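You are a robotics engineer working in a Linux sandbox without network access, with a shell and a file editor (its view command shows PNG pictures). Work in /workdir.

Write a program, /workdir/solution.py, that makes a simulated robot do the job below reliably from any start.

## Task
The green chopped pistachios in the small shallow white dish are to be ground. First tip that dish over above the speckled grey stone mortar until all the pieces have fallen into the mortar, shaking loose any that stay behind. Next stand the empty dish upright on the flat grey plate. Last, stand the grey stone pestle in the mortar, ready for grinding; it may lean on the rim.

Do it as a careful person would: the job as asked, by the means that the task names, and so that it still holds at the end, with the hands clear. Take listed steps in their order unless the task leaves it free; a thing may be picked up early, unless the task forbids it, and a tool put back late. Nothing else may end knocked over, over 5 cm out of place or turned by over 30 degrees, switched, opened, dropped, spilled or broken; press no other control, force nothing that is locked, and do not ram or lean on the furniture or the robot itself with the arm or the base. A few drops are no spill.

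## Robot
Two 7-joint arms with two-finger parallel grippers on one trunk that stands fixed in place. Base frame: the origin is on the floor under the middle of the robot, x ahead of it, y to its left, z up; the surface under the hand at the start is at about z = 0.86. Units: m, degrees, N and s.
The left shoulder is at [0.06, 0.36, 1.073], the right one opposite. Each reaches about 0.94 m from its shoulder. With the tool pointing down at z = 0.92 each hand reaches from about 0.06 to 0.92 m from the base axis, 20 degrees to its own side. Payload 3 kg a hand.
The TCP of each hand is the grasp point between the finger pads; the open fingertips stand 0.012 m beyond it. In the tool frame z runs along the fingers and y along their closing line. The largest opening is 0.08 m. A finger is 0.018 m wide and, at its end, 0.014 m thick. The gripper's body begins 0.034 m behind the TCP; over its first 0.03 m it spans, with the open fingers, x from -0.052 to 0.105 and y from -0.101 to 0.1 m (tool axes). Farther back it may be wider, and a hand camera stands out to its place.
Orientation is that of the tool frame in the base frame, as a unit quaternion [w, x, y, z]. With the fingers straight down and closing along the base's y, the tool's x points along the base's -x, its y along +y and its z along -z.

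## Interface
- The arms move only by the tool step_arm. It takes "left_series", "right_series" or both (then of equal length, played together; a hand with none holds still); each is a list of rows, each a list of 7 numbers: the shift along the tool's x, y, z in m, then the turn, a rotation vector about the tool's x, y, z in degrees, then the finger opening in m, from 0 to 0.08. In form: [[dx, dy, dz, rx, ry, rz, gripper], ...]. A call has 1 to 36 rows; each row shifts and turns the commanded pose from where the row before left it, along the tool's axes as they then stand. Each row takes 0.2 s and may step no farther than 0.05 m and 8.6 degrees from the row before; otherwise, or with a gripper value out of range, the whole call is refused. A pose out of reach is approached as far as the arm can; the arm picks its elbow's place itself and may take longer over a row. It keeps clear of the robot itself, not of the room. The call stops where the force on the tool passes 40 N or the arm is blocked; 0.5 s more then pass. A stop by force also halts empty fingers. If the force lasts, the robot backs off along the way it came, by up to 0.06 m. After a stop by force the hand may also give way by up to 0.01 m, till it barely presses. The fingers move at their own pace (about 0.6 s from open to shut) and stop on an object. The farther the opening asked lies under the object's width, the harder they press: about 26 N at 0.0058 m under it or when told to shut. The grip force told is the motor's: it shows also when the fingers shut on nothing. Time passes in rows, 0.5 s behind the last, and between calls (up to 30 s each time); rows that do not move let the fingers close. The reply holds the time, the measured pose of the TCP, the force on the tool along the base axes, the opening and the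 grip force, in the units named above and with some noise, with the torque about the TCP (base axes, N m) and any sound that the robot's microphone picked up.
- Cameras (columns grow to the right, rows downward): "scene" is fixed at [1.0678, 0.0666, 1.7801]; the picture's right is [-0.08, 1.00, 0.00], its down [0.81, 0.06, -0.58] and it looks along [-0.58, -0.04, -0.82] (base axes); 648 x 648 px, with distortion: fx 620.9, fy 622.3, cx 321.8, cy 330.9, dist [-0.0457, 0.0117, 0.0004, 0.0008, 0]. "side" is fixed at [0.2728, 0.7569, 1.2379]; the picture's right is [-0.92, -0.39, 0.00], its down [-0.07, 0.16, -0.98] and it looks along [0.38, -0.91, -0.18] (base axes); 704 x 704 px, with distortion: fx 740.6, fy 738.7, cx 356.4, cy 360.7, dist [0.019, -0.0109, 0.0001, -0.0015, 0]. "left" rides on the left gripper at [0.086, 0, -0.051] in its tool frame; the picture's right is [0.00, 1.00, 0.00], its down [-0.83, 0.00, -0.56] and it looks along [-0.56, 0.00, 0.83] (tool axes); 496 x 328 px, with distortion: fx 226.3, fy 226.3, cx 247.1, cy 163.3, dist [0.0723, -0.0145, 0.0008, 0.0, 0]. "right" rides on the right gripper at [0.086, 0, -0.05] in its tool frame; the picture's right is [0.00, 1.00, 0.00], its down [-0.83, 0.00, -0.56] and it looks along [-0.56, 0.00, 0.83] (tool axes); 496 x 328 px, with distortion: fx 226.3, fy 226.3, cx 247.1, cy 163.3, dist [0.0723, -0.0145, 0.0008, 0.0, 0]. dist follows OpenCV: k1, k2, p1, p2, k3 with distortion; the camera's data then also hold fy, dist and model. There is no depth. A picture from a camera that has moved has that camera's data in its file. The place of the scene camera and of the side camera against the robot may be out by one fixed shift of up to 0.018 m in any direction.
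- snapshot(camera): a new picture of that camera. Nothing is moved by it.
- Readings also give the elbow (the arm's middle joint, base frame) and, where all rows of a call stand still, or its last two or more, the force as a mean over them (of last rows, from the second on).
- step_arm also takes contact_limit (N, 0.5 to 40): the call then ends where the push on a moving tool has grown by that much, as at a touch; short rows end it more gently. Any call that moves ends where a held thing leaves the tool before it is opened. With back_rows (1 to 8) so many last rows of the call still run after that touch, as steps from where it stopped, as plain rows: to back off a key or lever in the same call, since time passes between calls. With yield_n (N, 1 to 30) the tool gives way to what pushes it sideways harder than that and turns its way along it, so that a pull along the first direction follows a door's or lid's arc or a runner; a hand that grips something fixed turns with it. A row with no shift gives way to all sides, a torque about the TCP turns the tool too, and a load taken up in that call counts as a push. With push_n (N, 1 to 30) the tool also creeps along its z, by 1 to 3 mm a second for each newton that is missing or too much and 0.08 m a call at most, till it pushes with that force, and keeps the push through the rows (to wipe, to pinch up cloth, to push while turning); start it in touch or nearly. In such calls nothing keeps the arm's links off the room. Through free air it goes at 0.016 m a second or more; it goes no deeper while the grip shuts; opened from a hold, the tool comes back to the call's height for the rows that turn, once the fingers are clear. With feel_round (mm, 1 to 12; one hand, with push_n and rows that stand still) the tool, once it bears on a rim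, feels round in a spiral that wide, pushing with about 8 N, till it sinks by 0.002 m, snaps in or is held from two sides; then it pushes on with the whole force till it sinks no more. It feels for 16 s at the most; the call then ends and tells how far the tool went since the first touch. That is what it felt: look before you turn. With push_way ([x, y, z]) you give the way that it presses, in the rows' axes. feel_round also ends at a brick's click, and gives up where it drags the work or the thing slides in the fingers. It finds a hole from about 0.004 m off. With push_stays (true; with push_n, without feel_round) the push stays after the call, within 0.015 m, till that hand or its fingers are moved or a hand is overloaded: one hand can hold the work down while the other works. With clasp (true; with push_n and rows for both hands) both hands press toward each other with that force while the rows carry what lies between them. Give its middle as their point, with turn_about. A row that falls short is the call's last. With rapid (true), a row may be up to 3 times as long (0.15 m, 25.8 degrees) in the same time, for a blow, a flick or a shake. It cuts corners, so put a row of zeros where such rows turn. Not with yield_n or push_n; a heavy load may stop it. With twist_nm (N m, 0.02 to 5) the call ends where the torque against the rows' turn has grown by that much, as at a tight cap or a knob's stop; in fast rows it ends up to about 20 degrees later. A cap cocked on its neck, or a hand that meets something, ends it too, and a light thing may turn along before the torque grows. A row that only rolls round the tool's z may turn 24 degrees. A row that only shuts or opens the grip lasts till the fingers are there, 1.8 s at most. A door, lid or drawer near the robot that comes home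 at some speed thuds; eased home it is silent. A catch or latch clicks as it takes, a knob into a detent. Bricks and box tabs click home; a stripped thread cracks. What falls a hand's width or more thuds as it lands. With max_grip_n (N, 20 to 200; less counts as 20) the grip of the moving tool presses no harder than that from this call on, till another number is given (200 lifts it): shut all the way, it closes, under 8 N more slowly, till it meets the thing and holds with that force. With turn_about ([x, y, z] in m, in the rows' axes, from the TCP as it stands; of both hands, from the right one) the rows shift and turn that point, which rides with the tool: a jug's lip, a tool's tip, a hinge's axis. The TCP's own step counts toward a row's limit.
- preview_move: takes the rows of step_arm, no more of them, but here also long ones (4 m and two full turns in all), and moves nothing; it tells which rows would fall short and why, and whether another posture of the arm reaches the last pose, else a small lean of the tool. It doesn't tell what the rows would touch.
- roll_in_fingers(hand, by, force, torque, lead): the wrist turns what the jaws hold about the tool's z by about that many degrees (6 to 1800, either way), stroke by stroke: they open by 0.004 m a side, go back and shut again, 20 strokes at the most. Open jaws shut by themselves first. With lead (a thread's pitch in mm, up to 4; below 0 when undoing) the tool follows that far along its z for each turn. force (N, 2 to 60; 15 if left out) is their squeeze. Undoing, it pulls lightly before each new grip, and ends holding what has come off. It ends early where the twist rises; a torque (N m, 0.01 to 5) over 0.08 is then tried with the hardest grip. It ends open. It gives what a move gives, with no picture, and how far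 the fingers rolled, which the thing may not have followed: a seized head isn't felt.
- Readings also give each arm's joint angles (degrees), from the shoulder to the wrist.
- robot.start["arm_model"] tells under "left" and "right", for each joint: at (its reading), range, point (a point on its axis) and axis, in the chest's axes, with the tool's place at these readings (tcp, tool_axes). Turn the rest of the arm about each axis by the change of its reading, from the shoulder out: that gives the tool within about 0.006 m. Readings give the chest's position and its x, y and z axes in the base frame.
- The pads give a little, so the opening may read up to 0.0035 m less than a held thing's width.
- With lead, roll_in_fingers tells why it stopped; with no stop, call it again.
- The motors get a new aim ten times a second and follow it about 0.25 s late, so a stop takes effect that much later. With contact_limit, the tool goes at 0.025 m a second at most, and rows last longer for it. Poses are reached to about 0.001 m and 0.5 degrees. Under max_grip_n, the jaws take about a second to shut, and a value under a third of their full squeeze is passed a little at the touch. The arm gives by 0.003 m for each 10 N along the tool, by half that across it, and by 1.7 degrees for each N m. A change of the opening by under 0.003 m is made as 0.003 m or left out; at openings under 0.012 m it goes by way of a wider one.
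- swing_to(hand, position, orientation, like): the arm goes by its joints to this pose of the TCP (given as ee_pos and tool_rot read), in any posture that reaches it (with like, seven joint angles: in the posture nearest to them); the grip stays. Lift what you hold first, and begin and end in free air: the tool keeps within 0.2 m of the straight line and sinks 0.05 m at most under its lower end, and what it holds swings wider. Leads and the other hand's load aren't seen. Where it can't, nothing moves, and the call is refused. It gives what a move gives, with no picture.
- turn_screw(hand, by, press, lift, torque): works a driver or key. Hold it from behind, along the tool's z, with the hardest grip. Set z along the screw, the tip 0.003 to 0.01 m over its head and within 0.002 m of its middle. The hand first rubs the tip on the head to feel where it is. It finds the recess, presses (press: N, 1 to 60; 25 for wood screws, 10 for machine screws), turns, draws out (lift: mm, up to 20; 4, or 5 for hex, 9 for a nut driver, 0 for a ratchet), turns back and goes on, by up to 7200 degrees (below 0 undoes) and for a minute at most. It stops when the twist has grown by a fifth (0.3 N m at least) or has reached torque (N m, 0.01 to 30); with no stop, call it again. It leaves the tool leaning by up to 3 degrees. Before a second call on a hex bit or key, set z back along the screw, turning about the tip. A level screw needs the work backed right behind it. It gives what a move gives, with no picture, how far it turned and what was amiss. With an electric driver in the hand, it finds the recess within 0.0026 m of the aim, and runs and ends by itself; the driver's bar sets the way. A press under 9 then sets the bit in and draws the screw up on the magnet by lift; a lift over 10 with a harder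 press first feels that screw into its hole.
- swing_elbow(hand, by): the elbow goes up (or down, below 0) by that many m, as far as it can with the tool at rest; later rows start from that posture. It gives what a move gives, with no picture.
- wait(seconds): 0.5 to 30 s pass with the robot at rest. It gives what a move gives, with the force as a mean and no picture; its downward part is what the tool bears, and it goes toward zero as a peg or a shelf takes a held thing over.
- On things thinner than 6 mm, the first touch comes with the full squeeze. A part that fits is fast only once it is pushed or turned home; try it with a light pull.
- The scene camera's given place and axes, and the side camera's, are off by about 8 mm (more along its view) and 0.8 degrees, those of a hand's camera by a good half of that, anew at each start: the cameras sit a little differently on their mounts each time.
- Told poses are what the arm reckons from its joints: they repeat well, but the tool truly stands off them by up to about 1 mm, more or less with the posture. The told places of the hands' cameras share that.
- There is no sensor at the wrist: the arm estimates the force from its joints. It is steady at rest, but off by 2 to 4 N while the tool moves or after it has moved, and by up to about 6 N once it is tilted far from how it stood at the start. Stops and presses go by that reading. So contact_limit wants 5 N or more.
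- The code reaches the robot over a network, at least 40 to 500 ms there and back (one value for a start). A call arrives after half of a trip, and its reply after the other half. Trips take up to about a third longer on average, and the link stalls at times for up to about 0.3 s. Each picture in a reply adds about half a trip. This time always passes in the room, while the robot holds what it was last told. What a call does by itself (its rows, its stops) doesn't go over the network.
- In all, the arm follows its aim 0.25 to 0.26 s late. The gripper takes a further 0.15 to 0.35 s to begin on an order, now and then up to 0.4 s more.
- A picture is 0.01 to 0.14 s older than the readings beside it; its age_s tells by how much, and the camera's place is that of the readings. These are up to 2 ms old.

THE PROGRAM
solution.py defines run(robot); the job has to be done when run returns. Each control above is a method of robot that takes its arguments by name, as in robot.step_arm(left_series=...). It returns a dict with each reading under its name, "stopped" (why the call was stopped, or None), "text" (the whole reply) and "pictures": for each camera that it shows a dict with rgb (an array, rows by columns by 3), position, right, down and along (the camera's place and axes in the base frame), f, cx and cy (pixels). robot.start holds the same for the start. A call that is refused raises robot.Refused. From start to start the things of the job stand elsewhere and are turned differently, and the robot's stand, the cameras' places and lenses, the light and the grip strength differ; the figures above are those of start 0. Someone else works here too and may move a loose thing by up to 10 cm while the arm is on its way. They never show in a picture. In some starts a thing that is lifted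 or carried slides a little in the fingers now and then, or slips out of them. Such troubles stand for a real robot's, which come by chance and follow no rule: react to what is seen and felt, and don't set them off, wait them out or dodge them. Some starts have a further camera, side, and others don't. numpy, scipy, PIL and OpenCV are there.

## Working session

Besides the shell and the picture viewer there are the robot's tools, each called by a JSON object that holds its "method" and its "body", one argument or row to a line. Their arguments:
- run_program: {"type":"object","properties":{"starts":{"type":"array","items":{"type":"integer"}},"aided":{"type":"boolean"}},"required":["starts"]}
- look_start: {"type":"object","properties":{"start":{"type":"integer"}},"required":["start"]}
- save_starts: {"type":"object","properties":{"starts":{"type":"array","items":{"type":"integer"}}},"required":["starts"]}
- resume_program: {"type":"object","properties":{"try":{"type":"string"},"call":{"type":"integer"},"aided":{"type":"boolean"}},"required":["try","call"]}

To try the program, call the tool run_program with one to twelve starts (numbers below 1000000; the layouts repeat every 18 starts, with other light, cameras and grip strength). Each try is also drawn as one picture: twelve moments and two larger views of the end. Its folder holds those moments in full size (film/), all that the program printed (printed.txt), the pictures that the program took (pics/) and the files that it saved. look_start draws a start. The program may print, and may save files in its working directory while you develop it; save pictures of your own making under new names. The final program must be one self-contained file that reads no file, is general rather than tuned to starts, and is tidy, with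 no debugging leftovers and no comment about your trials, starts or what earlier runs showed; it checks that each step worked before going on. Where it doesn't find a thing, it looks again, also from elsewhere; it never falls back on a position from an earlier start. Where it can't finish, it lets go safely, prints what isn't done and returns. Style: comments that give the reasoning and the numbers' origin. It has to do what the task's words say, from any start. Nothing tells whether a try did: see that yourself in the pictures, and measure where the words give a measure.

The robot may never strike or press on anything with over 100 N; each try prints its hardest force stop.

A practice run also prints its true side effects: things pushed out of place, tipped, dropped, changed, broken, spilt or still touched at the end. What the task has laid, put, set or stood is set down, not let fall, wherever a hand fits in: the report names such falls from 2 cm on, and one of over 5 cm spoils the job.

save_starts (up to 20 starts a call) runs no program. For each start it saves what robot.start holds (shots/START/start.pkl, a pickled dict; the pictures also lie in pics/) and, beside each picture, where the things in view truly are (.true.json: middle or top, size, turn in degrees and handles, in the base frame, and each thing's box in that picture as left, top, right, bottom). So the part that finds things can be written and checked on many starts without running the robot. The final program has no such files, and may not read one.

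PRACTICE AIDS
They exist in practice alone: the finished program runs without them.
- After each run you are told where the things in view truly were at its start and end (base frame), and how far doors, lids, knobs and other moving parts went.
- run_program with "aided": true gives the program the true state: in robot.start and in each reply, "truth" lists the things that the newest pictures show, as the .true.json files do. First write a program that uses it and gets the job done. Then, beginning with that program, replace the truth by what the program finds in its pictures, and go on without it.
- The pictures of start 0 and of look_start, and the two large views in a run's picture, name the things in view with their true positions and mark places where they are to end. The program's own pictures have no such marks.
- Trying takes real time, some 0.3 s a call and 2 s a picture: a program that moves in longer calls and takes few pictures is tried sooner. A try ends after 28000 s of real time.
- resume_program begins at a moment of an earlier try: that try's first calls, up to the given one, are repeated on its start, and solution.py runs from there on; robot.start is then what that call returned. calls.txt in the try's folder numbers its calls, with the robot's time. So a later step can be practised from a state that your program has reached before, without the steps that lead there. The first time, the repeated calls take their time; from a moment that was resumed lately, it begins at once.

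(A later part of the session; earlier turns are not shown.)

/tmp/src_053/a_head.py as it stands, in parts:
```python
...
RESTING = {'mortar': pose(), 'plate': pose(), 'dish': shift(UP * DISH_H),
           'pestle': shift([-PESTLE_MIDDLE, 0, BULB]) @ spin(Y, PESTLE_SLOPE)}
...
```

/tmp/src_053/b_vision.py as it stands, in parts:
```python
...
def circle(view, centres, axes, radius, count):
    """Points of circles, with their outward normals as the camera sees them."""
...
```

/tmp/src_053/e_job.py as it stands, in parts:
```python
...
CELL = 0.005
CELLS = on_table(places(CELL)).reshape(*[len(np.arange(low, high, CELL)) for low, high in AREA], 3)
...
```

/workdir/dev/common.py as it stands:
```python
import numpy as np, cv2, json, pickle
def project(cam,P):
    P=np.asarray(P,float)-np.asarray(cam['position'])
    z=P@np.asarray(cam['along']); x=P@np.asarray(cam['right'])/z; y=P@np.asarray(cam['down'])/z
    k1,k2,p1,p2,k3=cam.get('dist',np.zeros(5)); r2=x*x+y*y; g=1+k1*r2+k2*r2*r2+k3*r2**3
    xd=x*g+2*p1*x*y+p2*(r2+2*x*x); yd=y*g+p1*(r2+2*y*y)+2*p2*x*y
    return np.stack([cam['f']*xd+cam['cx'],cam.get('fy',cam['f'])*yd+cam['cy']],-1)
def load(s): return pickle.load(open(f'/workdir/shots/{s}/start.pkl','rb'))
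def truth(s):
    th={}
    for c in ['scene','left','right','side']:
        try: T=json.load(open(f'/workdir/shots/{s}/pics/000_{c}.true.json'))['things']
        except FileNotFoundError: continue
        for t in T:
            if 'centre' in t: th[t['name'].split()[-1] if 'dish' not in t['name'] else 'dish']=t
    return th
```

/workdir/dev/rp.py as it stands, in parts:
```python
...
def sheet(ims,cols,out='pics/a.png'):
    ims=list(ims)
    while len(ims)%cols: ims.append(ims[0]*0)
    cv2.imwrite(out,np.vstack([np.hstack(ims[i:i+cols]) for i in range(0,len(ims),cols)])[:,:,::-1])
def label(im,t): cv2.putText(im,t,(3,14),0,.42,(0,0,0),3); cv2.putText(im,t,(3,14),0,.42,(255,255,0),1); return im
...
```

```bash
cd /workdir; cat src/e_job.py
```

```text
# ---------------------------------------------------------------- the table, and getting about over it

CELL = 0.005
CELLS = on_table(places(CELL)).reshape(*[len(np.arange(low, high, CELL)) for low, high in AREA], 3)
LOW_CLUTTER, TALL_CLUTTER = 0.05, 0.125         # heights taken for small things, and for those over 0.14 m wide
CLOSE_LOOK = 0.36                               # from farther off, a camera's error of aim can shift a fit by over 0.005
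SEARCH_SPOTS = on_table(lattice((0.57, 0.82), (0.3, 0.1, -0.1, -0.3)))      # a look covers 0.13 m to each side
PASSAGE = TABLE + 0.13                          # what travels stays above this: over the mortar and tall clutter


def disc(radius):
    return cv2.getStructuringElement(cv2.MORPH_ELLIPSE, (2 * round(radius / CELL) + 1,) * 2)


def distances(mask):
    """For each cell, how far off the nearest marked one is."""
    return ndimage.distance_transform_edt(~mask) * CELL if mask.any() else np.ones(mask.shape)


def cell_values(grid, points):
    return ndimage.map_coordinates(grid, np.moveaxis(points[..., :2] - CELLS[0, 0, :2], -1, 0) / CELL, order=1, mode='nearest')


def middle(name, place):
    return place[:3, 3] + place[:3, 0] * (PESTLE_MIDDLE if name == 'pestle' else 0)


def moved(name, before, after):
    return apart(*[carried(place, COLUMNS[name][:, :3]) for place in (before, after)]).max()


def blocked(tools, target, centres, radii):
    """For cameras on tools at these poses: the share of a target's surroundings that is out of view or behind balls."""
    eyes = carried(tools, CAMERA[None])
    rays = target + heading(np.arange(0.0, 360, 45)) * 0.07 + UP * 0.04 - eyes
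    sight = tools[:, None, :3, :3] @ SIGHT
    offsets = centres.reshape(-1, 3) - eyes[:, :, None]
    along = (dot(offsets, rays[:, :, None]) / dot(rays, rays)[:, :, None]).clip(0, 1)
    behind = norm(offsets - along * rays[:, :, None], axis=-1).reshape(len(tools), -1, len(centres), len(radii)) < radii
    astray = (angle_between(rays, sight) > 24) | (norm(rays, axis=-1) > 0.58)
    return (behind.any(-1) | astray[..., None]).mean((1, 2))


class Workplace:
    """What is known of the things and the arms, how it is kept up to date, and how the arms get about."""

    def __init__(self, robot):
        self.robot = robot
        self.arms = [Arm(robot, 'left'), Arm(robot, 'right')]
        self.at = {}                            # pose of each thing, as last seen standing
        self.doubted = set()                    # things that have to be looked for before the next step
        self.missed_at = {name: [] for name in RESTING}     # places at which a look did not show the thing
        self.stopped_at = []                    # tool poses at which a hand met something unforeseen
        self.holder = self.hold = None          # the arm that holds a thing, and its Hold
        self.as_taken = self.in_hand = None     # that thing's pose in the tool frame, at first and now
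        self.tipped = self.pestle_raised = self.bulb_felt = False
        self.low_clutter = self.tall_clutter = np.ones(CELLS.shape[:2])      # for each cell: how far off clutter is,
        self.inland = np.zeros(CELLS.shape[:2])                              # how far the table's edge,
        self.litter = np.zeros(CELLS.shape[:2])                              # and how many pieces lie in it

    @property
    def held(self):
        return self.hold.name if self.hold else None

    def slipped(self):
        return self.hold is not None and self.holder.width < self.hold.widths[0] / 2

    def other(self, arm):
        return self.arms[arm is self.arms[0]]

    def offset(self, name, other):
        """Level distance between two things."""
        return apart(self.at[name][:3, 3], self.at[other][:3, 3]) if name in self.at and other in self.at else np.inf

    def view(self, arm, picture=None):
        """A hand camera's picture, with the robot's own parts left out."""
        picture = picture or self.robot.snapshot(camera=arm.side)['pictures'][arm.side]
        view = View(picture, arm.pose[:3, :3] @ arm.camera_shift)
        view.hide_balls(*self.other(arm).body())
        view.hide_balls(*[part[:FINGERS] for part in arm.body()])
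        # While the dish is missing, what is in it would be taken for a spill.
        if 'dish' not in self.doubted:
            self.count_litter(view)
        return view

    def count_litter(self, view):
        """Count the pieces on the bare table nearby.  Seen at a slant, clutter covers some of the table behind it."""
        covered = 0.015 + LOW_CLUTTER * apart(CELLS, view.eye) / (view.eye[2] - TABLE)
        near = (norm(CELLS - view.eye, axis=-1) < CLOSE_LOOK) & (self.low_clutter > covered) & (self.inland > 0.01)
        if near.any():
            seen, crumbs = view.without(self.bodies(self.at.keys() & COLUMNS.keys()), 1).sample(CELLS[near], view.crumbs)
            self.litter[near] = np.where(seen, crumbs * (CELL / PIECE) ** 2, self.litter[near])

    def bodies(self, names):
        return [hull(name, self.holder.pose @ self.in_hand if name == self.held else self.at[name]) for name in names]

    def views(self):
        return [self.view(arm) for arm in self.arms]

    def survey(self):
        """Set the hand cameras right, find the four things and map the rest of the table."""
        views = []
        for arm in self.arms:
            picture = self.robot.start['pictures'].get(arm.side) or self.robot.snapshot(camera=arm.side)['pictures'][arm.side]
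            arm.camera_shift = camera_shift(View(picture), arm.pose, arm.width)
            views.append(self.view(arm, picture))
        for name in RESTING:
            place, score = max((self.find(name, view, None) for view in views), key=lambda fit: fit[1])
            if score < 1:
                self.doubted.add(name)
            if score > 0.3:                     # a fair fit is the place to begin the search
                self.at[name] = place
        self.map_table(views + [view for name in sorted(self.doubted) for view in self.locate(name)])

    def find(self, name, view, near):
        """The best fit of a thing in a view, and its score, which is 1 or more for a sure one."""
        # Stone would be taken for stone and the filled mortar for the dish, and the dish may stand on the plate.
        others = {'pestle': ['mortar'], 'dish': ['mortar'] * self.tipped, 'plate': ['mortar', 'dish'], 'mortar': []}[name]
        bodies = self.bodies(self.at.keys() & {*others, self.held})
        if name == 'pestle' and self.pestle_raised:
            place, score = find_pestle_in_mortar(view, self.at['mortar'])
            if score >= 1:
                return place, score
            # A shaft that sticks out of the mortar would pass for a pestle on the table behind it.
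            bodies.append(carried(combine(self.at['mortar'], YAWS, leaning(np.array([10, 30, 50]))), X[None] * 0.14)[:, 0])
        view = view.without(bodies, 0.85 if near is None or name == 'dish' else 0.55)
        if name == 'dish':
            on_plate = 'plate' in self.at and near is not None and apart(near, self.at['plate'][:3, 3]) < PLATE_R
            place, score = find_dish(view, near, not self.tipped, PLATE_FLOOR * on_plate)
            # Once it is empty, only the map tells it from the white bowls that stood there all along.
            return place, score * (not self.tipped or on_plate or cell_values(self.low_clutter, place[None, :3, 3])[0] > 0)
        if name == 'pestle':
            # A good fit scores about 1; touch tells the two ends apart more surely than sight does.
            return find_pestle(view, near, self.at.get(name, np.zeros((4, 4))), 0.2 if self.bulb_felt else 0.025, self.pestle_raised)
        return (find_mortar if name == 'mortar' else find_plate)(view, near)

    def sight(self, name, views, near):
        """Search these views for a thing round a place, the nearest view first, and note its place if it shows."""
        # A pestle may roll far, and nothing else on the table looks like it.
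        for where in [near, None] if name == 'pestle' else [near]:
            for view in sorted(views, key=lambda view: norm(view.eye - near)):
                place, score = self.find(name, view, where)
                if score >= 1:
                    self.at[name] = place
                    self.doubted.discard(name)
                    return True
        return False

    def locate(self, name):
        """Look for a thing from here, from several sides of its last place, and all over the table; gives the views."""
        last = [middle(name, self.at[name])] if name in self.at else []
        if last and self.sight(name, views := self.views(), last[0]):
            return views
        tried = [arm.aim[:3, 3] for arm in self.arms]
        for spot in last * 3 + list(SEARCH_SPOTS):
            paths = shift(on_table(spot)) @ lookouts([0.33, 0.40], [10, 25, 40])
            # Seen along its shaft, a pestle shows little.
            end_on = (paths[:, 0, :3, :3] @ SIGHT @ self.at[name][:3, 0]) ** 2 if name == 'pestle' and last else 0
            options = []
            for arm in self.arms:
                if arm is not self.holder:
                    centres, radii = self.other(arm).body()
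                    costs = self.rate(arm, paths, OPEN) + 5 * blocked(paths[:, 0], spot, centres[None], radii)
                    costs += 4 * np.exp(-cdist(paths[:, 0, :3, 3], tried) / 0.08).sum(1) + 4 * end_on
                    options += zip(costs, itertools.repeat(arm), paths)
            with contextlib.suppress(OutOfReach):
                arm = self.set_out(options)[1]
                tried.append(arm.aim[:3, 3])
                if self.sight(name, views := [self.view(arm)], spot):
                    return views
        raise Failure(f'the {name} cannot be found')

    def check(self, name, view):
        """Look whether a thing is still in its place, right before a move that depends on that."""
        before = self.at[name]
        place, score = self.find(name, view, middle(name, before))
        if score >= 1:
            self.at[name] = place
            if moved(name, before, place) > 0.02:
                raise Trouble(f'the {name} is no longer where it was')
            return
        # A half hidden thing fits less well; but by chance the best fit would hardly land on the old place.
        half_hidden = score > 0.1 and moved(name, before, place) < 0.012
        # A thing that was twice found unmoved after it did not show is merely hidden from here.
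        hidden = sum(moved(name, before, place) < 0.015 for place in self.missed_at[name]) >= 2
        if not (half_hidden or hidden):
            self.missed_at[name].append(before)
            self.doubted.add(name)
            raise Trouble(f'the {name} does not show where it was')

    def check_grip(self):
        """Feel that the thing is still held, and see how a dish now sits in the fingers; gives the view."""
        arm = self.holder
        if self.slipped():
            raise Trouble(f'the {self.held} has slipped out')
        view = self.view(arm)
        if self.held == 'dish':
            self.in_hand = fit_held_dish(view, arm.pose, self.as_taken)
        return view

    def map_table(self, views):
        """Mark as clutter what no view shows as bare table, and measure the bare room round the mortar."""
        bare = np.zeros(CELLS.shape[:2], bool)
        busy = bare.copy()
        for view in views:
            seen, plain = view.sample(CELLS, view.plain)
            # Specks and veins go first; closing then fills the outlines of white bowls.
            rough = cv2.morphologyEx((seen & (plain < 0.5)).astype(np.uint8), cv2.MORPH_OPEN, np.ones((2, 2)))
            rough = cv2.morphologyEx(rough, cv2.MORPH_CLOSE, disc(0.015)) > 0
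            bare |= seen & ~rough
            for name, place in self.at.items():
                view.hide(hull(name, place))
            busy |= rough & view.sample(CELLS)[0]
        clutter = cv2.morphologyEx((busy & ~bare).astype(np.uint8), cv2.MORPH_OPEN, disc(0.01))      # drops the table's edges
        self.low_clutter = distances(clutter > 0)
        self.tall_clutter = distances(cv2.morphologyEx(cv2.morphologyEx(clutter, cv2.MORPH_CLOSE, disc(0.04)), cv2.MORPH_OPEN, disc(0.07)) > 0)
        # The table top is taken to be the hull of the bare patch that the mortar stands in.
        patches = ndimage.label(distances(~bare) > 0.012)[0]
        counts = np.bincount(patches[apart(CELLS, self.at['mortar'][:3, 3]) < 0.15], minlength=2)
        top = np.zeros(bare.shape, np.uint8)
        if patches.any():
            cv2.fillConvexPoly(top, cv2.convexHull(cv2.findNonZero((patches == counts[1:].argmax() + 1).astype(np.uint8))), 1)
        self.inland = distances(top == 0) - distances(top > 0)

    def obstacles(self, gone=None):
        """(name, top, radius) of the columns of the things that stand on the table."""
        for name in sorted((self.at.keys() & COLUMNS.keys()) - {gone, self.held}):
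            for x, y, z, radius in COLUMNS[name]:
                yield name, (self.at[name] @ [x, y, 0, 1])[:3] + UP * z, radius

    def room(self, points, gone=None):
        """How much bare table there is round these points."""
        return np.min([cell_values(np.minimum(self.low_clutter, self.inland), points)]
                      + [apart(points, top) - radius for _, top, radius in self.obstacles(gone)], 0)

    def rate(self, arm, paths, opening, target=None, gone=None, joints=None, avoid=None):
        """A cost for each tool path, infinite if it is out of reach or hits something.

        The fingers may come near the target and the plate under a dish; the thing that is gone (or held) is not in the way.
        """
        postures, costs = arm.postures(paths, joints)
        centres, radii = arm.balls(postures, opening)
        height = centres[..., 2]
        gaps = height - TABLE - radii
        gaps[..., :FINGERS] = np.inf
        for name, top, radius in self.obstacles(gone):
            gap = np.hypot((apart(centres, top) - radius).clip(0), (height - top[2]).clip(0)) - radii
            first = FINGERS if name == target or (name, target) == ('plate', 'dish') else 0
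            gaps[..., first:] = np.minimum(gaps, gap)[..., first:]
        gaps = gaps.min(1)
        costs += np.where(gaps.min(1) < 0.002, np.inf, np.exp(-gaps.clip(0) / 0.012).sum(1))
        # The clutter's heights are only assumed, so it makes a path dear but not impossible.
        for grid, top, weight in ((self.low_clutter, LOW_CLUTTER, 1.0), (self.tall_clutter, TALL_CLUTTER, 0.2)):
            gaps = np.hypot(cell_values(grid, centres), (height - TABLE - top).clip(0)) - radii
            costs += weight * np.exp(-gaps.min(1).clip(-0.015) / 0.012).sum(1)
        for place in self.stopped_at:
            costs += 5 * (np.abs(paths - place) < [0.1, 0.1, 0.1, 0.02]).all((2, 3)).any(1)      # within 6 degrees and 0.02 m
        if avoid is not None:
< truncated lines 261-403 >
...hile it shows against the table and not against the mortar."""
        arm = self.holder
        self.in_hand = fit_held_pestle(self.check_grip().without([hull('mortar', self.at['mortar'])], 0.5), arm.pose, self.as_taken)
        if angle_between(self.in_hand[:3, 0], self.as_taken[:3, 0]) > 30:
            raise BadGrip('the pestle has not swung upright')

    def carry(self, goal, paths):
        """Bring the held thing to the start of the best of these paths, and give that path."""
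        tools = self.tools(goal, paths)
        costs = self.rate(self.holder, tools, self.holder.width, goal) + makeshift(paths)
        costs += TURNING * norm(rotation_vector(tools[:, 0] @ inv(self.holder.aim)), axis=1)
        return self.set_out(zip(costs, itertools.repeat(self.holder), tools, paths))[3]

    def lower(self, goal, place, leeway):
        """Down till the held thing is felt to stand, or has gone by the leeway beyond where it should."""
        target = self.tools(goal, place)
        self.holder.move(shift(unit((target - self.holder.aim)[:3, 3]) * leeway) @ target, FEELING, contact_limit=TOUCH)
        if self.slipped():
            raise Trouble(f'the {self.held} has slipped out')
        above = (self.holder.pose - target)[2, 3]
        if above > leeway + 0.011:
            self.doubted |= {goal} & COLUMNS.keys()
            raise Trouble(f'the {self.held} touched something {above:.3f} m too high')

    def release(self):
        arm, hold = self.holder, self.hold
        self.at[hold.name] = arm.pose @ self.in_hand
        self.doubted.add(hold.name)
        self.fallen.discard(hold.name)
        self.holder = self.hold = None
        arm.grip(hold.opening)
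        arm.move(arm.aim @ back(0.05), (0.01, 3))
        arm.go(arm.raised(arm.aim, max(self.travel_height(arm), arm.aim[2, 3] + 0.03)), STEADY)
        return arm

    def let_go(self, for_reach):
        """Put back what has only just been lifted.  Else the dish goes to a bare spot: near, or within both arms' reach."""
        arm = self.holder
        if self.held == 'dish' and (for_reach or not np.allclose(arm.aim, self.way_up[-1], atol=0.02)):
            way = apart(CELLS, (arm.aim @ self.in_hand)[:3, 3])
            reach = np.max([apart(CELLS, each.shoulder) for each in self.arms], 0).clip(0.72)
            worth = 5 * (self.room(CELLS).clip(max=0.10) - blur(self.litter, 0.04 / CELL)) - (reach + 0.2 * way if for_reach else way)
            self.at['spot'] = shift(CELLS.reshape(-1, 3)[worth.argmax()])
            self.lower('spot', self.carry('spot', settings()[:, 1:])[-1], 0.003)
            self.release()
        elif self.held:
            # Till the thing is down, the hand makes up for how it has shifted in the fingers.
            way_down = self.way_up[:1:-1].copy()
            way_down[:3] = way_down[:3] @ self.as_taken @ inv(self.in_hand)
            self.set_out([(0, arm, way_down)])
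            arm.move(way_down, GENTLE, contact_limit=2 * TOUCH)
            self.in_hand = inv(arm.pose) @ self.at[self.held]
            self.release()

    def raising_costs(self, places, limit=np.inf):
        """How ill these places of the lying pestle suit its raising: by the table's edge, by room, and by reach.

        Should it slip, it topples in the plane of its swing, with its middle up to 0.09 m behind or 0.14 m ahead of
        the bulb's place, and may then bounce and roll.  Reach is not worked out where the rest is over the limit.
        """
        edge = cell_values(self.inland, carried(places, np.outer([-0.09, 0.14], X))).min(1)
        costs = 100 * (EDGE_ROOM - edge).clip(0) + 2 * np.exp(-self.room_round(places) / 0.03)
        paths = np.concatenate([raisings(grip) for grip in BY_THIN_END.grips])
        for index in np.flatnonzero(costs < limit):
            costs[index] += min(NO_REACH, *[self.rate(arm, places[index] @ paths, BY_THIN_END.opening, gone='pestle').min() for arm in self.arms])
        return costs

    def room_round(self, places):
        """The least bare room round the lying pestle at each of these places."""
        return np.min(self.room(carried(places, np.outer(PESTLE_BALLS[:, 0], X)), 'pestle') - PESTLE_BALLS[:, 1], -1)

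    def slide_pestle(self, gain):
        """Draw the pestle over bare table to a place from which raising it costs less by at least the gain."""
        start = self.at['pestle']
        ways = start @ np.array([between(LEVEL, slide @ LEVEL, [0.25, 0.5, 0.75, 1]) for slide in SLIDES]) @ inv(LEVEL)
        slides = SLIDES[self.room_round(ways).min(1) >= min(self.room_round(start) - 0.002, 0.015)]
        limit = self.raising_costs(start[None])[0] - gain
        costs = self.raising_costs(start @ slides, limit)
        # Held by the bulb, the pestle trails its thin end on the table, so it can only be pulled.
        pulling = np.where((angle_between(slides[:, :3, 3], -X) < 35) & (np.abs(twist(slides)) < 1), 1, np.inf)
        order = np.argsort(costs)[:np.sum(costs < limit)]
        for first in range(0, len(order), 20):
            some = order[first:first + 20]
            with contextlib.suppress(OutOfReach):
                self.take(BY_ANY_PART, lambda arm, grip: costs[some] + (pulling[some] if grip[0, 3] < PESTLE_BALANCE / 2 else 0), slides=slides[some])
                self.slides += 1
                return self.release()
        raise OutOfReach('the pestle cannot be brought to a better place')

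    def pour(self):
        if not self.held:
            self.take(BY_RIM, lambda arm, grip: self.outlook(arm, 'dish', grip, 'mortar', pourings())
                      + min(self.outlook(arm, 'dish', grip, 'plate', platings()), 5))
        arm = self.holder
        self.check_grip()
        self.check_pinch()
        path = self.carry('mortar', pourings())
        self.check('mortar', self.check_grip())
        self.check_pinch()
        self.tipped = True
        arm.go(self.tools('mortar', path), [STEADY] * FALLING + [TRICKLING] * (len(path) - FALLING))
        self.pours += 1
        for stroke in (*SHAKES, None):
            self.empty = green_area(self.check_grip(), arm.pose @ self.in_hand) < ONE_PIECE
            if self.empty or not stroke:
                break
            # Straight up and down, so that what comes loose falls into the mortar.
            arm.play(shift(np.outer([stroke, 0] * 4, UP)) @ self.tools('mortar', path[-1]))
        # The dish is righted the rest of the way as it is carried off.
        arm.go(self.tools('mortar', path[:FALLING - 2:-1]), BRISK)

    def pinch_up(self, spot):
        """Take what lies between the open fingers round a spot, and put it into the dish."""
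        paths = shift(spot) @ pickings()
        swept = carried(paths[:, -1], lattice([-0.005, 0, 0.005], np.arange(-0.03, 0.031, CELL), [0]))
        costs = 0.1 * angle_between(paths[:, -1, :3, 2], -UP) - 0.3 * cell_values(self.litter, swept).sum(1)
        _, arm, path = self.set_out(option for arm in self.arms for option in zip(costs + self.rate(arm, paths, SWEEP), itertools.repeat(arm), paths))
        arm.grip(SWEEP)
        arm.go(path[-1] @ back(0.008), STEADY)
        arm.move(path[-1], FEELING, contact_limit=2 * TOUCH)
        # Shut any farther, the jaws would squirt the pieces out.
        arm.grip(PIECE - 0.0004)
        arm.go([path[-1] @ back(0.01), path[0]], [FEELING, STEADY])
        self.view(arm)
        paths = shift(self.at['dish'][:3, 3]) @ YAWS @ np.array(reaching(DOWN))
        costs = self.rate(arm, paths, BY_RIM.opening, 'dish') + TURNING * norm(rotation_vector(paths[:, 0] @ inv(arm.aim)), axis=1)
        path = self.set_out(zip(costs, itertools.repeat(arm), paths))[2]
        self.check('dish', self.view(arm))
        arm.go(pose(path[-1, :3, :3], self.at['dish'][:3, 3]), STEADY)
        arm.grip(BY_RIM.opening)
        arm.go(path[0], STEADY)
        self.empty, self.pours = False, 0

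    def gather(self):
        """Spilt pieces go back into the dish, the thickest patch first, to be poured in their turn."""
        if self.held:
            return self.let_go(for_reach=True)
        while self.pinches < PINCHES and np.sum(self.litter * self.hope) > STRAYS / 2:
            spot = CELLS.reshape(-1, 3)[blur(self.litter * self.hope, 1.5).argmax()]
            near = apart(CELLS, spot) < 0.012
            self.hope[near] *= 0.7
            try:
                self.pinch_up(spot)
                self.pinches += 1
            except OutOfReach:
                self.hope[near] = 0

    def stand_dish(self):
        if not self.held:
            self.take(BY_RIM, lambda arm, grip: min(self.outlook(arm, 'dish', grip, 'plate', platings()), 50))
        path = self.carry('plate', platings())
        self.check('plate', self.check_grip())
        self.holder.go(self.tools('plate', path[1]), STEADY)
        self.lower('plate', path[2], 0.003)
        view = self.view(self.release())
        self.doubted.add('plate')
        # From above, the whole inside shows.
        self.check('dish', view)
        self.doubted.discard('dish')
        self.empty = green_area(view, self.at['dish']) < ONE_PIECE

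    def stand_pestle(self):
        if not self.held and self.at['pestle'][2, 0] > 0.5:
            self.take(BY_TOP, lambda arm, grip: self.outlook(arm, 'pestle', grip, 'mortar', standings()))
        elif not self.held:
            if self.slides < 3:
                with contextlib.suppress(OutOfReach):
                    return self.slide_pestle(SLIDE_GAIN)
            try:
                self.take(BY_THIN_END, lambda arm, grip: self.outlook(arm, 'pestle', swung(grip), 'mortar', standings()))
            except OutOfReach:
                return self.slide_pestle(-np.inf)
            self.slides = 0
            self.check_swing()
            self.holder.grip(0.0, max_grip_n=FULL_SQUEEZE)
        arm = self.holder
        path = self.carry('mortar', standings())
        self.check('mortar', self.check_grip())
        arm.go(self.tools('mortar', path[:2]), [STEADY, GENTLE], contact_limit=TOUCH)
        self.check('mortar', self.check_grip())
        arm.go(self.tools('mortar', path[1:3]), GENTLE)
        # Pieces under the bulb, and how far the pestle has slid in the fingers, are hard to see: so much leeway.
        self.lower('mortar', path[3], 0.010)
        self.release()

    def inspect(self):
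        """With the hands clear, look at everything once more, and so from another side."""
        self.retire()
        self.doubted |= RESTING.keys()
        self.inspected = True

    def dish_on_plate(self):
        """The plate's flat floor is 0.055 m in radius.  A dish that has merely fallen onto it has not been stood there."""
        return self.held != 'dish' and self.offset('dish', 'plate') < 0.045 and 'dish' not in self.fallen

    def pestle_stands(self):
        return self.held != 'pestle' and self.offset('pestle', 'mortar') < MORTAR_BORE and self.at['pestle'][2, 0] > 0.5

    def next_step(self):
        if not self.empty and self.pours < POURS:
            return self.pour
        # Once the pestle may be in the mortar, nothing more can be poured.
        if np.sum(self.litter * self.hope) > STRAYS and self.pinches < PINCHES and not self.pestle_raised:
            return self.gather
        if not self.dish_on_plate():
            return self.stand_dish
        return self.inspect if self.pestle_stands() else self.stand_pestle

    def recover(self, trouble):
        """Back out of a step that went wrong."""
        if self.holder and not isinstance(trouble, BadGrip):
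            self.holder.grip(0.0)               # right after a slip, the fingers are still closing
        if self.slipped():
            self.at[self.held] = self.holder.pose @ self.in_hand
            self.doubted.add(self.held)
            self.fallen.add(self.held)
            self.holder = self.hold = None
        if self.hold is BY_ANY_PART:
            self.release()
        for arm in self.arms:
            if arm is not self.holder and arm.aim[2, 3] < PASSAGE:
                arm.grip(min(max(arm.opening, arm.width + 0.015), OPEN))
                arm.move(arm.aim @ back(PASSAGE + 0.03 - arm.aim[2, 3]), STEADY)
        if isinstance(trouble, OutOfReach):
            self.in_vain.append((self.holder, self.held))
        if isinstance(trouble, BadGrip):
            self.let_go(isinstance(trouble, OutOfReach))
        elif arm := self.holder:
            if self.held == 'dish':
                dish = arm.aim @ self.in_hand
                arm.move(pose(turn(UP, twist(dish)), dish[:3, 3] + UP * 0.01) @ inv(self.in_hand), STEADY)
            arm.move(arm.raised(arm.aim, self.travel_height(arm)), STEADY)
        if isinstance(trouble, OutOfReach):
            self.retire()

    def retire(self):
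        """Empty hands go back to where they began; where they hinder each other, they first draw apart."""
        for arm in self.arms * 2:
            if arm is not self.holder:
                arm.swing_home()
                if not arm.at_home() and arm.aim[2, 3] > self.travel_height(arm):
                    arm.move(shift(0.1 * unit((arm.aim - self.other(arm).aim)[:3, 3] * [1, 1, 0])) @ arm.aim, STEADY)

    def work(self):
        self.survey()
        last = None
        for _ in range(ROUNDS):
            try:
                if last:
                    self.recover(last)
                last = None
                for name in sorted(self.doubted):
                    self.locate(name)
                step = self.next_step()
                if step == self.inspect and self.inspected:
                    return
                self.inspected = False
                step()
            except Trouble as trouble:
                print(f'Trying again: {trouble}.')
                last = trouble
        raise Failure('too many steps went wrong')

    def abandon(self):
        """Put down what is held: in a good place if that can be done, else on whatever is under it."""
        try:
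            self.recover(BadGrip())
        except Trouble:
            if self.holder:
                self.holder.move(shift(UP * (TABLE + 0.02 - self.holder.aim[2, 3])) @ self.holder.aim, GENTLE, contact_limit=TOUCH)
                with contextlib.suppress(Trouble):
                    self.release()


def run(robot):
    job = Job(robot)
    try:
        job.work()
    except (Failure, Trouble) as failure:
        print(f'Giving up: {failure}.')
        job.abandon()
    job.retire()
    undone = [words for done, words in ((job.empty, 'the dish is not empty'),
                                        (job.litter.sum() <= STRAYS, 'some pistachios lie on the table'),
                                        (job.dish_on_plate() and 'dish' not in job.doubted, 'the dish is not on the plate'),
                                        (job.pestle_stands() and 'pestle' not in job.doubted, 'the pestle does not stand in the mortar'))
              if not done]
    print(f'Not done: {"; ".join(undone)}.' if undone else 'The job is done.')
```

```bash
cd /workdir; ls runs/053_start118 runs/053_start118/pics | head -80; cat dev/e10.py; cat dev/e12.py; cat dev/lit.py
```

```text
runs/053_start118:
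calls.txt
film
film.png
log.pkl
maps.pkl
pics
printed.txt
solution.py
trace.txt

runs/053_start118/pics:
000_left.json
000_left.png
000_right.json
000_right.png
000_scene.json
000_scene.png
000_side.json
000_side.png
007_left.json
007_left.png
010_left.json
010_left.png
017_left.json
017_left.png
025_left.json
025_left.png
026_right.json
026_right.png
031_left.json
031_left.png
034_left.json
034_left.png
044_left.json
044_left.png
048_left.json
048_left.png
051_left.json
051_left.png
056_left.json
056_left.png
063_left.json
063_left.png
064_left.json
064_left.png
066_right.json
066_right.png
072_left.json
072_left.png
075_left.json
075_left.png
083_left.json
083_left.png
085_left.json
085_left.png
095_left.json
095_left.png
096_right.json
096_right.png
102_left.json
102_left.png
104_left.json
104_left.png
114_left.json
114_left.png
115_right.json
115_right.png
121_left.json
121_left.png
123_left.json
123_left.png
130_left.json
130_left.png
134_left.json
134_left.png
136_left.json
136_left.png
144_left.json
144_left.png
exec(open('dev/rp.py').read())
L=pickle.load(open(sys.argv[1]+'/log.pkl','rb'))
sheet([label(L[int(i)]['picture']['rgb'].copy(),f"#{i} t={L[int(i)]['t']}") for i in sys.argv[2:]],3)
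exec(open('dev/rp.py').read())
ims=[]
for r in sys.argv[1:]:
    L=pickle.load(open('runs/'+r+'/log.pkl','rb')); best=[]
    for i,e in enumerate(L):
        v=mkview(e); P=CELLS.reshape(-1,3); P=P[norm(P-v.eye,axis=1)<.35]
        low=pickle.load(open('runs/'+r+'/maps.pkl','rb')); P=P[np.minimum(cell_values(low[0],P),cell_values(low[2],P))>.04]
        for n in ('mortar','dish'): v.hide(hull(n,true_pose(n,e['truth'])))
        if len(P): s,c=v.sample(P,v.crumbs); best.append(((s*c).sum(),i))
    best.sort(reverse=True)
    for n,i in best[:3]: ims.append(label(L[i]['picture']['rgb'].copy(),f"{r} #{i} t={L[i]['t']} n={n:.0f}"))
sheet(ims,3)
exec(open('dev/rp.py').read())
def crumbs(v,win=15,d=.1,b=.05,r=0.,sig=10):
    top=cv2.morphologyEx(v.light,cv2.MORPH_CLOSE,np.ones((win,win)))
    over_red,over_blue=[t-cv2.morphologyEx(blur(t,1.5),cv2.MORPH_OPEN,np.ones((win,win))) for t in v.tint]
    return np.float32((top-v.light>d)&(over_blue>b)&(over_red>r))
def c2(v,win=15,d=.1,b=.05):
    top=cv2.morphologyEx(v.light,cv2.MORPH_CLOSE,np.ones((win,win))); dark=top-v.light>d
    w=np.float32(~dark); over_red,over_blue=[t-blur(t*w,8)/(blur(w,8)+1e-3) for t in v.tint]
    return np.float32(dark&(over_blue>b)&(over_red>0))
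def c3(v,win=15,d=.1,b=.05):
    top=cv2.morphologyEx(v.light,cv2.MORPH_CLOSE,np.ones((win,win))); dark=top-v.light>d
    w=np.float32(~dark); over_red,over_blue=[t-blur(t*w,8)/(blur(w,8)+1e-3) for t in v.tint]
    return np.float32(dark&(over_blue>b)&(over_red>0.2*over_blue)&(over_red<over_blue))
D={'c2':c2,'a':lambda v:c2(v,d=.08,b=.035),'b':lambda v:c2(v,d=.06,b=.03),'c':lambda v:c2(v,d=.1,b=.025)}
out={}
for r in RUNS:
    L=pickle.load(open(r+'/log.pkl','rb')); low=pickle.load(open(r+'/maps.pkl','rb')); lit={k:np.zeros(CELLS.shape[:2]) for k in D}; peak={k:(0,0) for k in D}
    for i,e in enumerate(L):
        if i<2 or not all(n in e['truth'] for n in RESTING): continue
        v=mkview(e)
        for n in RESTING:
            p=true_pose(n,e['truth'])
            if n=='dish' and e['truth'][n]['tilt']>10: v.hide_balls(np.array([e['truth'][n]['centre']]),np.array([.05]))
            else: v.hide(hull(n,p))
        cov=.015+LOW_CLUTTER*apart(CELLS,v.eye)/(v.eye[2]-TABLE)
        near=(norm(CELLS-v.eye,axis=-1)<.33)&(low[0]>cov)&(low[2]>.01)
        if not near.any(): continue
        for k,f in D.items():
            s,c=v.sample(CELLS[near],blur(f(v),2)); lit[k][near]=np.where(s,c*2,lit[k][near]); peak[k]=max(peak[k],(round(lit[k].sum(),1),i))
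    print(r[5:],' '.join(f'{k}: {peak[k][0]}#{peak[k][1]} end {lit[k].sum():.1f} |' for k in D),flush=True)
```

```bash
cd /workdir; sed -n 258,406p src/e_job.py
```

```text
        for place in self.stopped_at:
            costs += 5 * (np.abs(paths - place) < [0.1, 0.1, 0.1, 0.02]).all((2, 3)).any(1)      # within 6 degrees and 0.02 m
        if avoid is not None:
            gaps = np.array([(cdist(path.reshape(-1, 3), avoid[0]) - avoid[1] - np.tile(radii, len(path))[:, None]).min() for path in centres])
            costs += np.where(gaps < 0.025, np.inf, 2 * np.exp(-gaps.clip(0) / 0.04))
        return costs

    def travel_height(self, arm):
        """How high the TCP has to be for whatever hangs from the hand to pass over everything."""
        below = arm.aim[2, 3] - hull(self.held, arm.aim @ self.in_hand)[:, 2].min() if arm is self.holder else 0.03
        return max([PASSAGE] + [top[2] + 0.04 for _, top, _ in self.obstacles()]) + below

    def way_to(self, arm, path, avoid=None):
        """The better way to a path's first pose; None if there is none."""
        ways = arm.ways_to(path[0], self.travel_height(arm))
        _, costs = arm.postures(np.concatenate([ways[:, 1:], [path] * 2], 1), arm.joints)
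        if avoid is not None:
            costs += self.rate(arm, ways[:, 1:], arm.opening, joints=arm.joints, avoid=avoid)
        return ways[costs.argmin()] if np.isfinite(costs.min()) else None

    def stand_by(self, arm, busy, way, path, well_aside):
        """Bring the idle arm out of the busy one's way and path; if asked to, so far that later paths are free too."""
        centres, radii = busy.balls(busy.postures(np.concatenate([way, path])[None], busy.joints)[0][0], busy.opening)
        spots = np.array([arm.aim, arm.rest, arm.aside])
        if arm is self.holder:
            spots[:, :3, :3] = arm.aim[:3, :3]  # it must not tilt what it holds
        costs = self.rate(arm, spots[:, None], arm.opening, avoid=(centres.reshape(-1, 3), np.tile(radii, len(centres))))
        costs += 2 * norm((spots - arm.aim)[:, :3, 3], axis=1) + [0, 0.5, 0.5 - 10 * well_aside]
        for index in np.argsort(costs)[:np.isfinite(costs).sum()]:
            if index == 0:
                return True
            own_way = self.way_to(arm, spots[index:index + 1], busy.body())
            if own_way is not None and arm.reaches(own_way):
                arm.go([*own_way, spots[index]], BRISK)
                return True
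        return False

    def set_out(self, options, well_aside=False):
        """Go to the start of the cheapest (cost, arm, tool path, ...) that the robot can follow, and give that option."""
        for option in sorted((option for option in options if np.isfinite(option[0])), key=lambda option: option[0])[:10]:
            arm, path = option[1:3]
            way = self.way_to(arm, path)
            if way is not None and self.stand_by(self.other(arm), arm, way, path, well_aside) and arm.reaches(np.concatenate([way, path])):
                arm.go([*way, path[0]], BRISK)
                return option
        raise OutOfReach('there is no way for the hand to its next place')


# ---------------------------------------------------------------- the job

ROUNDS = 25                                     # steps in all, repeated ones included
POURS = 3                                       # what sticks through so many is left in the dish
SHAKES = (0.02, 0.035, 0.045)                   # ever longer strokes
EDGE_ROOM = 0.08                                # so far a fallen pestle may bounce and roll
SLIDE_GAIN = 3                                  # a slide has to be worth as much as 0.03 m more room to the edge
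NO_REACH = 20                                   # and so a place out of reach is as bad as one 0.2 m nearer to it
TURNING = 0.006                                 # cost of a degree by which a loaded hand turns on its way
TRICKLING = (0.008, 3.5)                        # a pace at which the pieces trickle over the lip and do not bounce out
STRAYS = 8                                      # so few pieces on the table are no spill
PINCHES = 70                                    # each takes up to five pieces, a row as wide as a finger
SWEEP = 0.07                                    # the fingers gather from a strip so long
ONE_PIECE = 1.5                                 # square mm of green; a piece is 3 mm or more across


class Job(Workplace):

    def __init__(self, robot):
        super().__init__(robot)
        self.pours = self.regrips = self.slides = self.pinches = 0
        self.empty = self.inspected = False
        self.hope = np.ones(CELLS.shape[:2])    # of getting a piece up from each cell; it sinks with each try
        self.fallen = set()                     # things that slipped out and have not been set down since
        self.in_vain = []                       # (arm, name) for each time that an arm got nowhere with a thing
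        self.way_up = None                      # the tool path by which the held thing was taken

    def tools(self, goal, paths, in_hand=None):
        """The tool poses that take the held thing along paths to a goal."""
        return self.at[goal] @ paths @ inv(self.in_hand if in_hand is None else in_hand)

    def outlook(self, arm, name, grip, goal, paths):
        """Cost of the best path on to a goal, if the thing is taken with this grip."""
        return np.min(self.rate(arm, self.tools(goal, paths, inv(grip)), 0.01, goal, gone=name) + makeshift(paths))

    def take(self, hold, outlook, **details):
        """Pick a thing up with the arm and grip that suit both its place and the outlook on what comes next."""
        name, ideal = hold.name, hold.grips[0]
        paths = np.array([hold.paths(grip, **details) for grip in hold.grips])
        options = []
        for arm in self.arms:
            rated = self.rate(arm, self.at[name] @ np.concatenate(paths), hold.opening, name).reshape(paths.shape[:2])
            for grip, choices, costs in zip(hold.grips, paths, rated):
                if np.isfinite(costs.min()):
                    askew = angle_between(grip[:3, 2], ideal[:3, 2]) + np.degrees(np.arccos(min(abs(grip[:3, 1] @ ideal[:3, 1]), 1)))
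                    # The camera sees most of a pestle from its thin end.
                    costs = costs + outlook(arm, grip) + 0.03 * askew + 0.5 * (name == 'pestle' and grip[0, 0] < 0)
                    costs += 5 * self.in_vain.count((arm, name))
                    options += [(cost, arm, self.at[name] @ path, grip, path) for cost, path in zip(costs, choices)]
        # Every second in the fingers is a chance to slip, so the idle arm makes way beforehand.
        _, arm, _, grip, path = self.set_out(options, well_aside=True)
        arm.grip(hold.opening)
        for pace in (STEADY, GENTLE):
            self.check(name, self.view(arm))
            arm.go(self.at[name] @ path[1], pace)
        self.doubted.add(name)
        path = self.at[name] @ path
        if arm.move(path[2], GENTLE, contact_limit=TOUCH + 2) and norm((arm.pose - path[2])[:3, 3]) > 0.003:
            self.stopped_at.append(arm.pose)
            raise Trouble(f'the hand was stopped on its way to the {name}')
        arm.grip(0.0, max_grip_n=hold.squeeze)
        if hold is BY_RIM:
            path = self.better_pinch(arm, path)
        self.bulb_felt = hold is BY_THIN_END and arm.width > hold.widths[1]
        if self.bulb_felt:
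            self.at[name] = self.at[name] @ inv(RESTING[name]) @ spin(UP, 180) @ RESTING[name]
        if not hold.widths[0] < arm.width < hold.widths[1]:
            raise Trouble(f'the grip on the {name} reads {arm.width:.4f} m')
        self.doubted.discard(name)
        self.holder, self.hold, self.way_up = arm, hold, path
        self.as_taken = self.in_hand = inv(hold.settled(grip))
        self.pestle_raised |= hold is BY_THIN_END
        arm.go(path[3:], GENTLE)

    def better_pinch(self, arm, path):
        """Pinch again higher if a fingertip is wedged in the bend, or half a flat on; gives the path so changed."""
        dish = self.at['dish']
        for low, high, choices in ((BY_RIM.widths[1], 0.012, lambda: [path @ back(0.002)]),
                                   (BY_RIM.widths[0], ASTRIDE, lambda: (dish @ spin(UP, [FLAT / 2, -FLAT / 2]) @ inv(dish))[:, None] @ path)):
            if low < arm.width < high:
                paths = np.array(choices())
                costs = self.rate(arm, paths[:, 2:], BY_RIM.opening, 'dish', joints=arm.joints)
                if np.isfinite(costs.min()):
                    path = paths[costs.argmin()]
                    arm.grip(BY_RIM.opening)
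                    arm.go(path[2], GENTLE)
                    arm.grip(0.0)
        return path

    def check_pinch(self):
        """A dish is not safe to pour from once it has rolled onto a flat, or slid by nearly half of the pads' 0.012 m."""
        slide = (carried(self.in_hand, -DISH_R * X[None]) - carried(self.as_taken, -DISH_R * X[None]))[0, 2]
        if self.regrips < 4 and (slide > 0.005 or self.holder.width < ON_FLAT):
            self.regrips += 1
            raise BadGrip('the dish has shifted in the fingers')

    def check_swing(self):
        """See how the raised pestle sits in the fingers, while it shows against the table and not against the mortar."""
        arm = self.holder
        self.in_hand = fit_held_pestle(self.check_grip().without([hull('mortar', self.at['mortar'])], 0.5), arm.pose, self.as_taken)
        if angle_between(self.in_hand[:3, 0], self.as_taken[:3, 0]) > 30:
```

```bash
cd /workdir; export OMP_NUM_THREADS=1; python dev/e10.py runs/053_start118 3 4 5 6 7 9 10 12 14; grep -n "^def crumbs\|def crumbs" -A22 src/b_vision.py
```

```text
110:    def crumbs(self):
111-        """The share that loose pieces cover: dark dots that are greener than the ground between them."""
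112-        ground = np.float32(cv2.morphologyEx(self.light, cv2.MORPH_BLACKHAT, np.ones((15, 15))) < 0.08)
113-        over_red, over_blue = [tint - blur(tint * ground, 8) / (blur(ground, 8) + 1e-3) for tint in self.tint]
114-        return blur((1 - ground) * (over_blue > 0.03) * (over_red > 0), 2)
115-
116-    @cached_property
117-    def speckle(self):
118-        """Contrast of light and dark specks side by side, which no edge or shadow has, less the camera's grain."""
119-        size = np.clip(0.009 * self.focal[0] / max(self.eye[2] - TABLE - MORTAR_H, 0.05), 7, 21)      # specks are up to 0.009 m wide
120-        fine, window = blur(self.raw, 0.7), np.ones((int(size) | 1,) * 2, np.uint8)
121-        specks = np.minimum(*[blur(cv2.morphologyEx(fine, kind, window), 1.5) for kind in (cv2.MORPH_TOPHAT, cv2.MORPH_BLACKHAT)])
122-        level = np.exp(self.even)
123-        return np.maximum(specks - 1.5 * np.median(specks * level) / level, 0)
124-
125-    @cached_property
126-    def stone(self):
127-        return ramp(self.speckle, 0.004, 0.02) * self.grey
128-
129-    @cached_property
130-    def plain(self):
131-        """Grey or white surface without edges; the median passes over the marble's thin veins."""
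132-        detail = cv2.medianBlur(np.abs(self.light - blur(self.raw, 2.5)), 5)
```

View /workdir/pics/a.png

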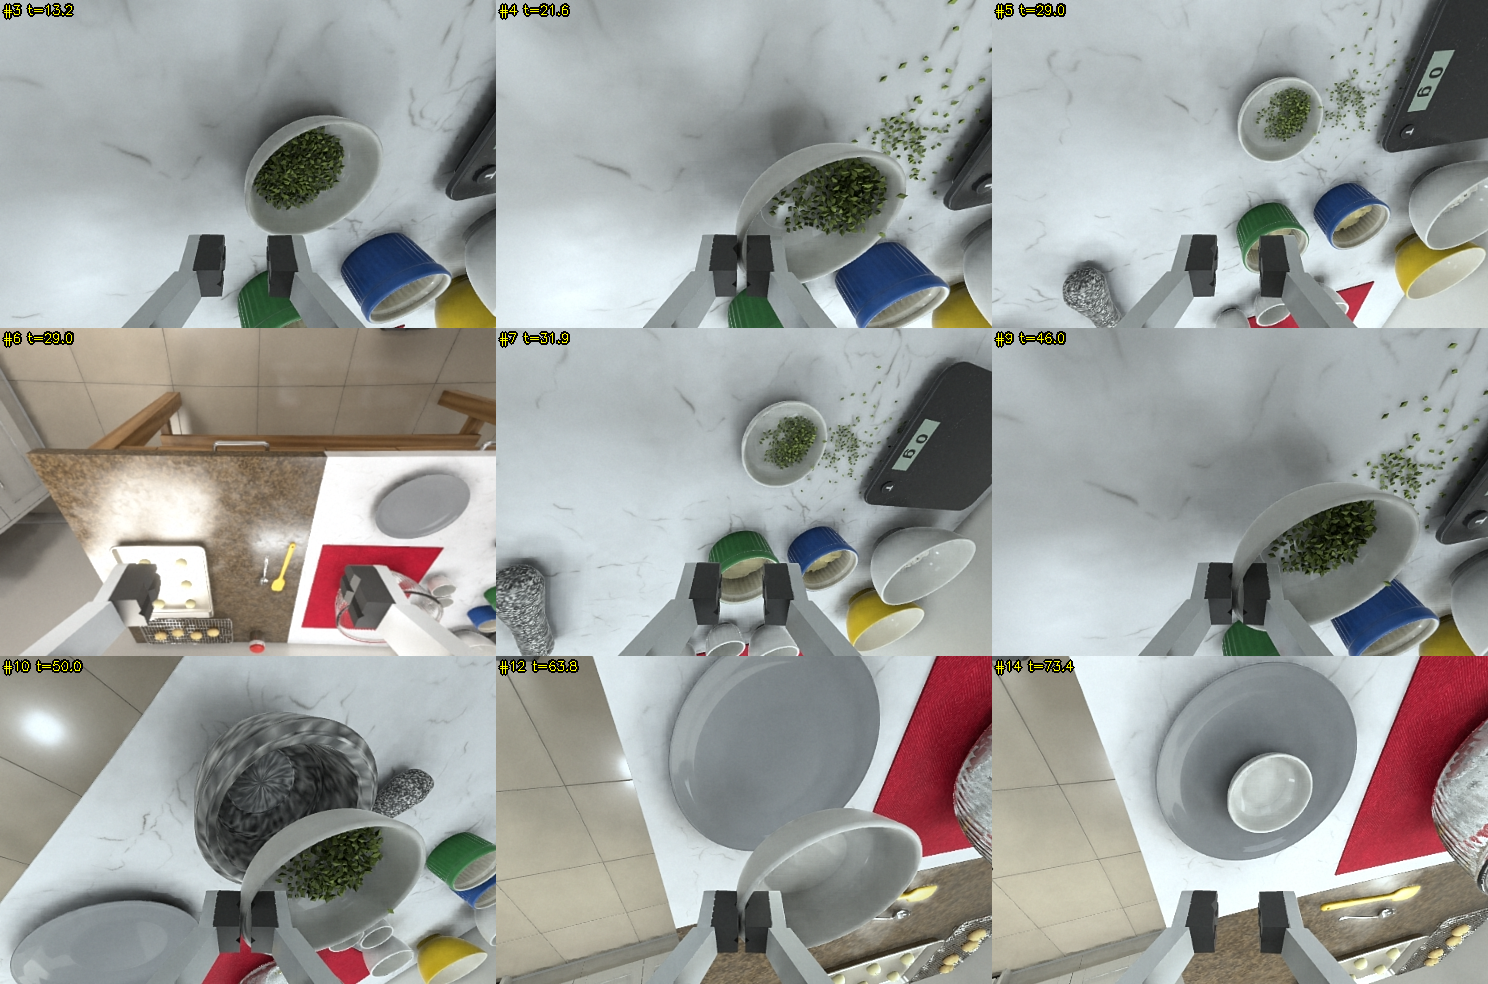

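```bash
cd /workdir; export OMP_NUM_THREADS=1; cat dev/rp.py | head -40; cat > dev/e13.py <<'E'
exec(open('dev/rp.py').read())
ims=[]
for r in sys.argv[1:]:
    low=pickle.load(open('runs/'+r+'/maps.pkl','rb')); L=pickle.load(open('runs/'+r+'/log.pkl','rb'))
    im=np.zeros((*CELLS.shape[:2],3),np.uint8)+60
    im[low[2]>0]=(220,220,220); im[low[0]<=0]=(200,60,60); im[low[1]<=0]=(120,0,120)
    im=cv2.resize(im,None,fx=3,fy=3,interpolation=cv2.INTER_NEAREST)
    for n in RESTING:
        c=np.array(L[0]['truth'].get(n,L[-1]['truth'].get(n,{'centre':[0,0,0]}))['centre']); p=((c[:2]-CELLS[0,0,:2])/CELL*3).astype(int)
        cv2.circle(im,(int(p[1]),int(p[0])),int({'dish':.042,'plate':.1,'mortar':.06,'pestle':.02}[n]/CELL*3),(0,120,0),1)
    ims.append(label(np.ascontiguousarray(im[::-1,::-1]),r))
sheet(ims,3)
E
python dev/e13.py 053_start118 053_start116 053_start117 053_start119 053_start120 053_start121; grep -n "^AREA" src/*
```

```text
"""replay of logged vision calls"""
import sys,os,time,pickle,glob,types; sys.path.insert(0,'dev')
from common import load,truth
for f in sorted(glob.glob('src/*.py')): exec(compile(open(f).read(),f,'exec'))
RUNS=[r for p in os.environ.get('RUNS','015 016 024 S_').split() for r in sorted(glob.glob(f'runs/{p}*')) if os.path.exists(r+'/log.pkl')]
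CENTRE={'dish':UP*-0.0145,'pestle':X*PESTLE_MIDDLE,'mortar':UP*0.045,'plate':UP*0.01}
def mkview(e):
    v=View(e['picture'],e['tool'][:3,:3]@e['shift']); v.clear=e['clear'].copy(); return v
_wo=View.without
def wo(self,*a):
    v=_wo(self,*a); self.child=v; return v
View.without=wo
def wp(st):
    w=Workplace.__new__(Workplace); w.at=dict(st['at']); w.hold=st['held'] and types.SimpleNamespace(name=st['held'])
    w.holder=st['held'] and types.SimpleNamespace(pose=st['holder_pose']); w.in_hand=st['in_hand']; w.as_taken=st['as_taken']; w.tipped=st['poured']; w.pestle_raised=st['pestle_put_in']; w.bulb_felt=False; w.low_clutter=np.ones(CELLS.shape[:2]); return w
def calls(kind,name,runs=None):
    for r in runs or RUNS:
        for i,e in enumerate(pickle.load(open(r+'/log.pkl','rb'))):
            for c in e['calls']:
                if c[0]==kind and c[1]==name: yield r[5:].replace('_start','s'),i,e,c
def err(name,p,e): return 1000*(carried(p,CENTRE[name][None])[0]-e['truth'][name]['centre'])
def crop(v,pts,S=300,pad=.7,extra=None,gain=True):
    uv=v.project(pts); ok=(np.abs(uv-v.centre).max(1)<600); u=uv[ok] if ok.any() else np.array([[0,0],[496,328.]]); m=(u.min(0)+u.max(0))/2; h=min(max((u.max(0)-u.min(0)).max()*pad,20),260)
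    k=S/(2*h); M=np.array([[k,0,S/2-k*m[0]],[0,k,S/2-k*m[1]]]); rgb=v.rgb.copy()
    cs,_=cv2.findContours(1-v.clear,cv2.RETR_LIST,cv2.CHAIN_APPROX_NONE); rgb=rgb.astype(np.uint8); cv2.drawContours(rgb,cs,-1,(255,0,255),1)
    im=cv2.warpAffine(rgb,M,(S,S),flags=cv2.INTER_CUBIC)
    for P,col in ((extra,(0,255,255)),(pts,(255,0,0))):
        if P is not None:
            for p in v.project(P)@M[:,:2].T+M[:,2]: cv2.circle(im,tuple(int(round(x)) for x in p.clip(-1e4,1e4)),1,col,-1)
    return im
def model(name,v,p):
    if name=='mortar': return mortar_outline(v,p[None,:2,3],36)[0][0]
    if name=='pestle': return pestle_outline(v,p[None])[0][0]
    return carried(p,heading(np.arange(0.,360,12))*(DISH_R if name=='dish' else PLATE_R)+UP*(name=='plate')*PLATE_H)
def sheet(ims,cols,out='pics/a.png'):
    ims=list(ims)
    while len(ims)%cols: ims.append(ims[0]*0)
    cv2.imwrite(out,np.vstack([np.hstack(ims[i:i+cols]) for i in range(0,len(ims),cols)])[:,:,::-1])
def label(im,t): cv2.putText(im,t,(3,14),0,.42,(0,0,0),3); cv2.putText(im,t,(3,14),0,.42,(255,255,0),1); return im
def true_pose(name, T=None):
src/a_head.py:23:AREA = ((0.35, 1.10), (-0.62, 0.62))            # x and y range of the table top that the hands reach
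```

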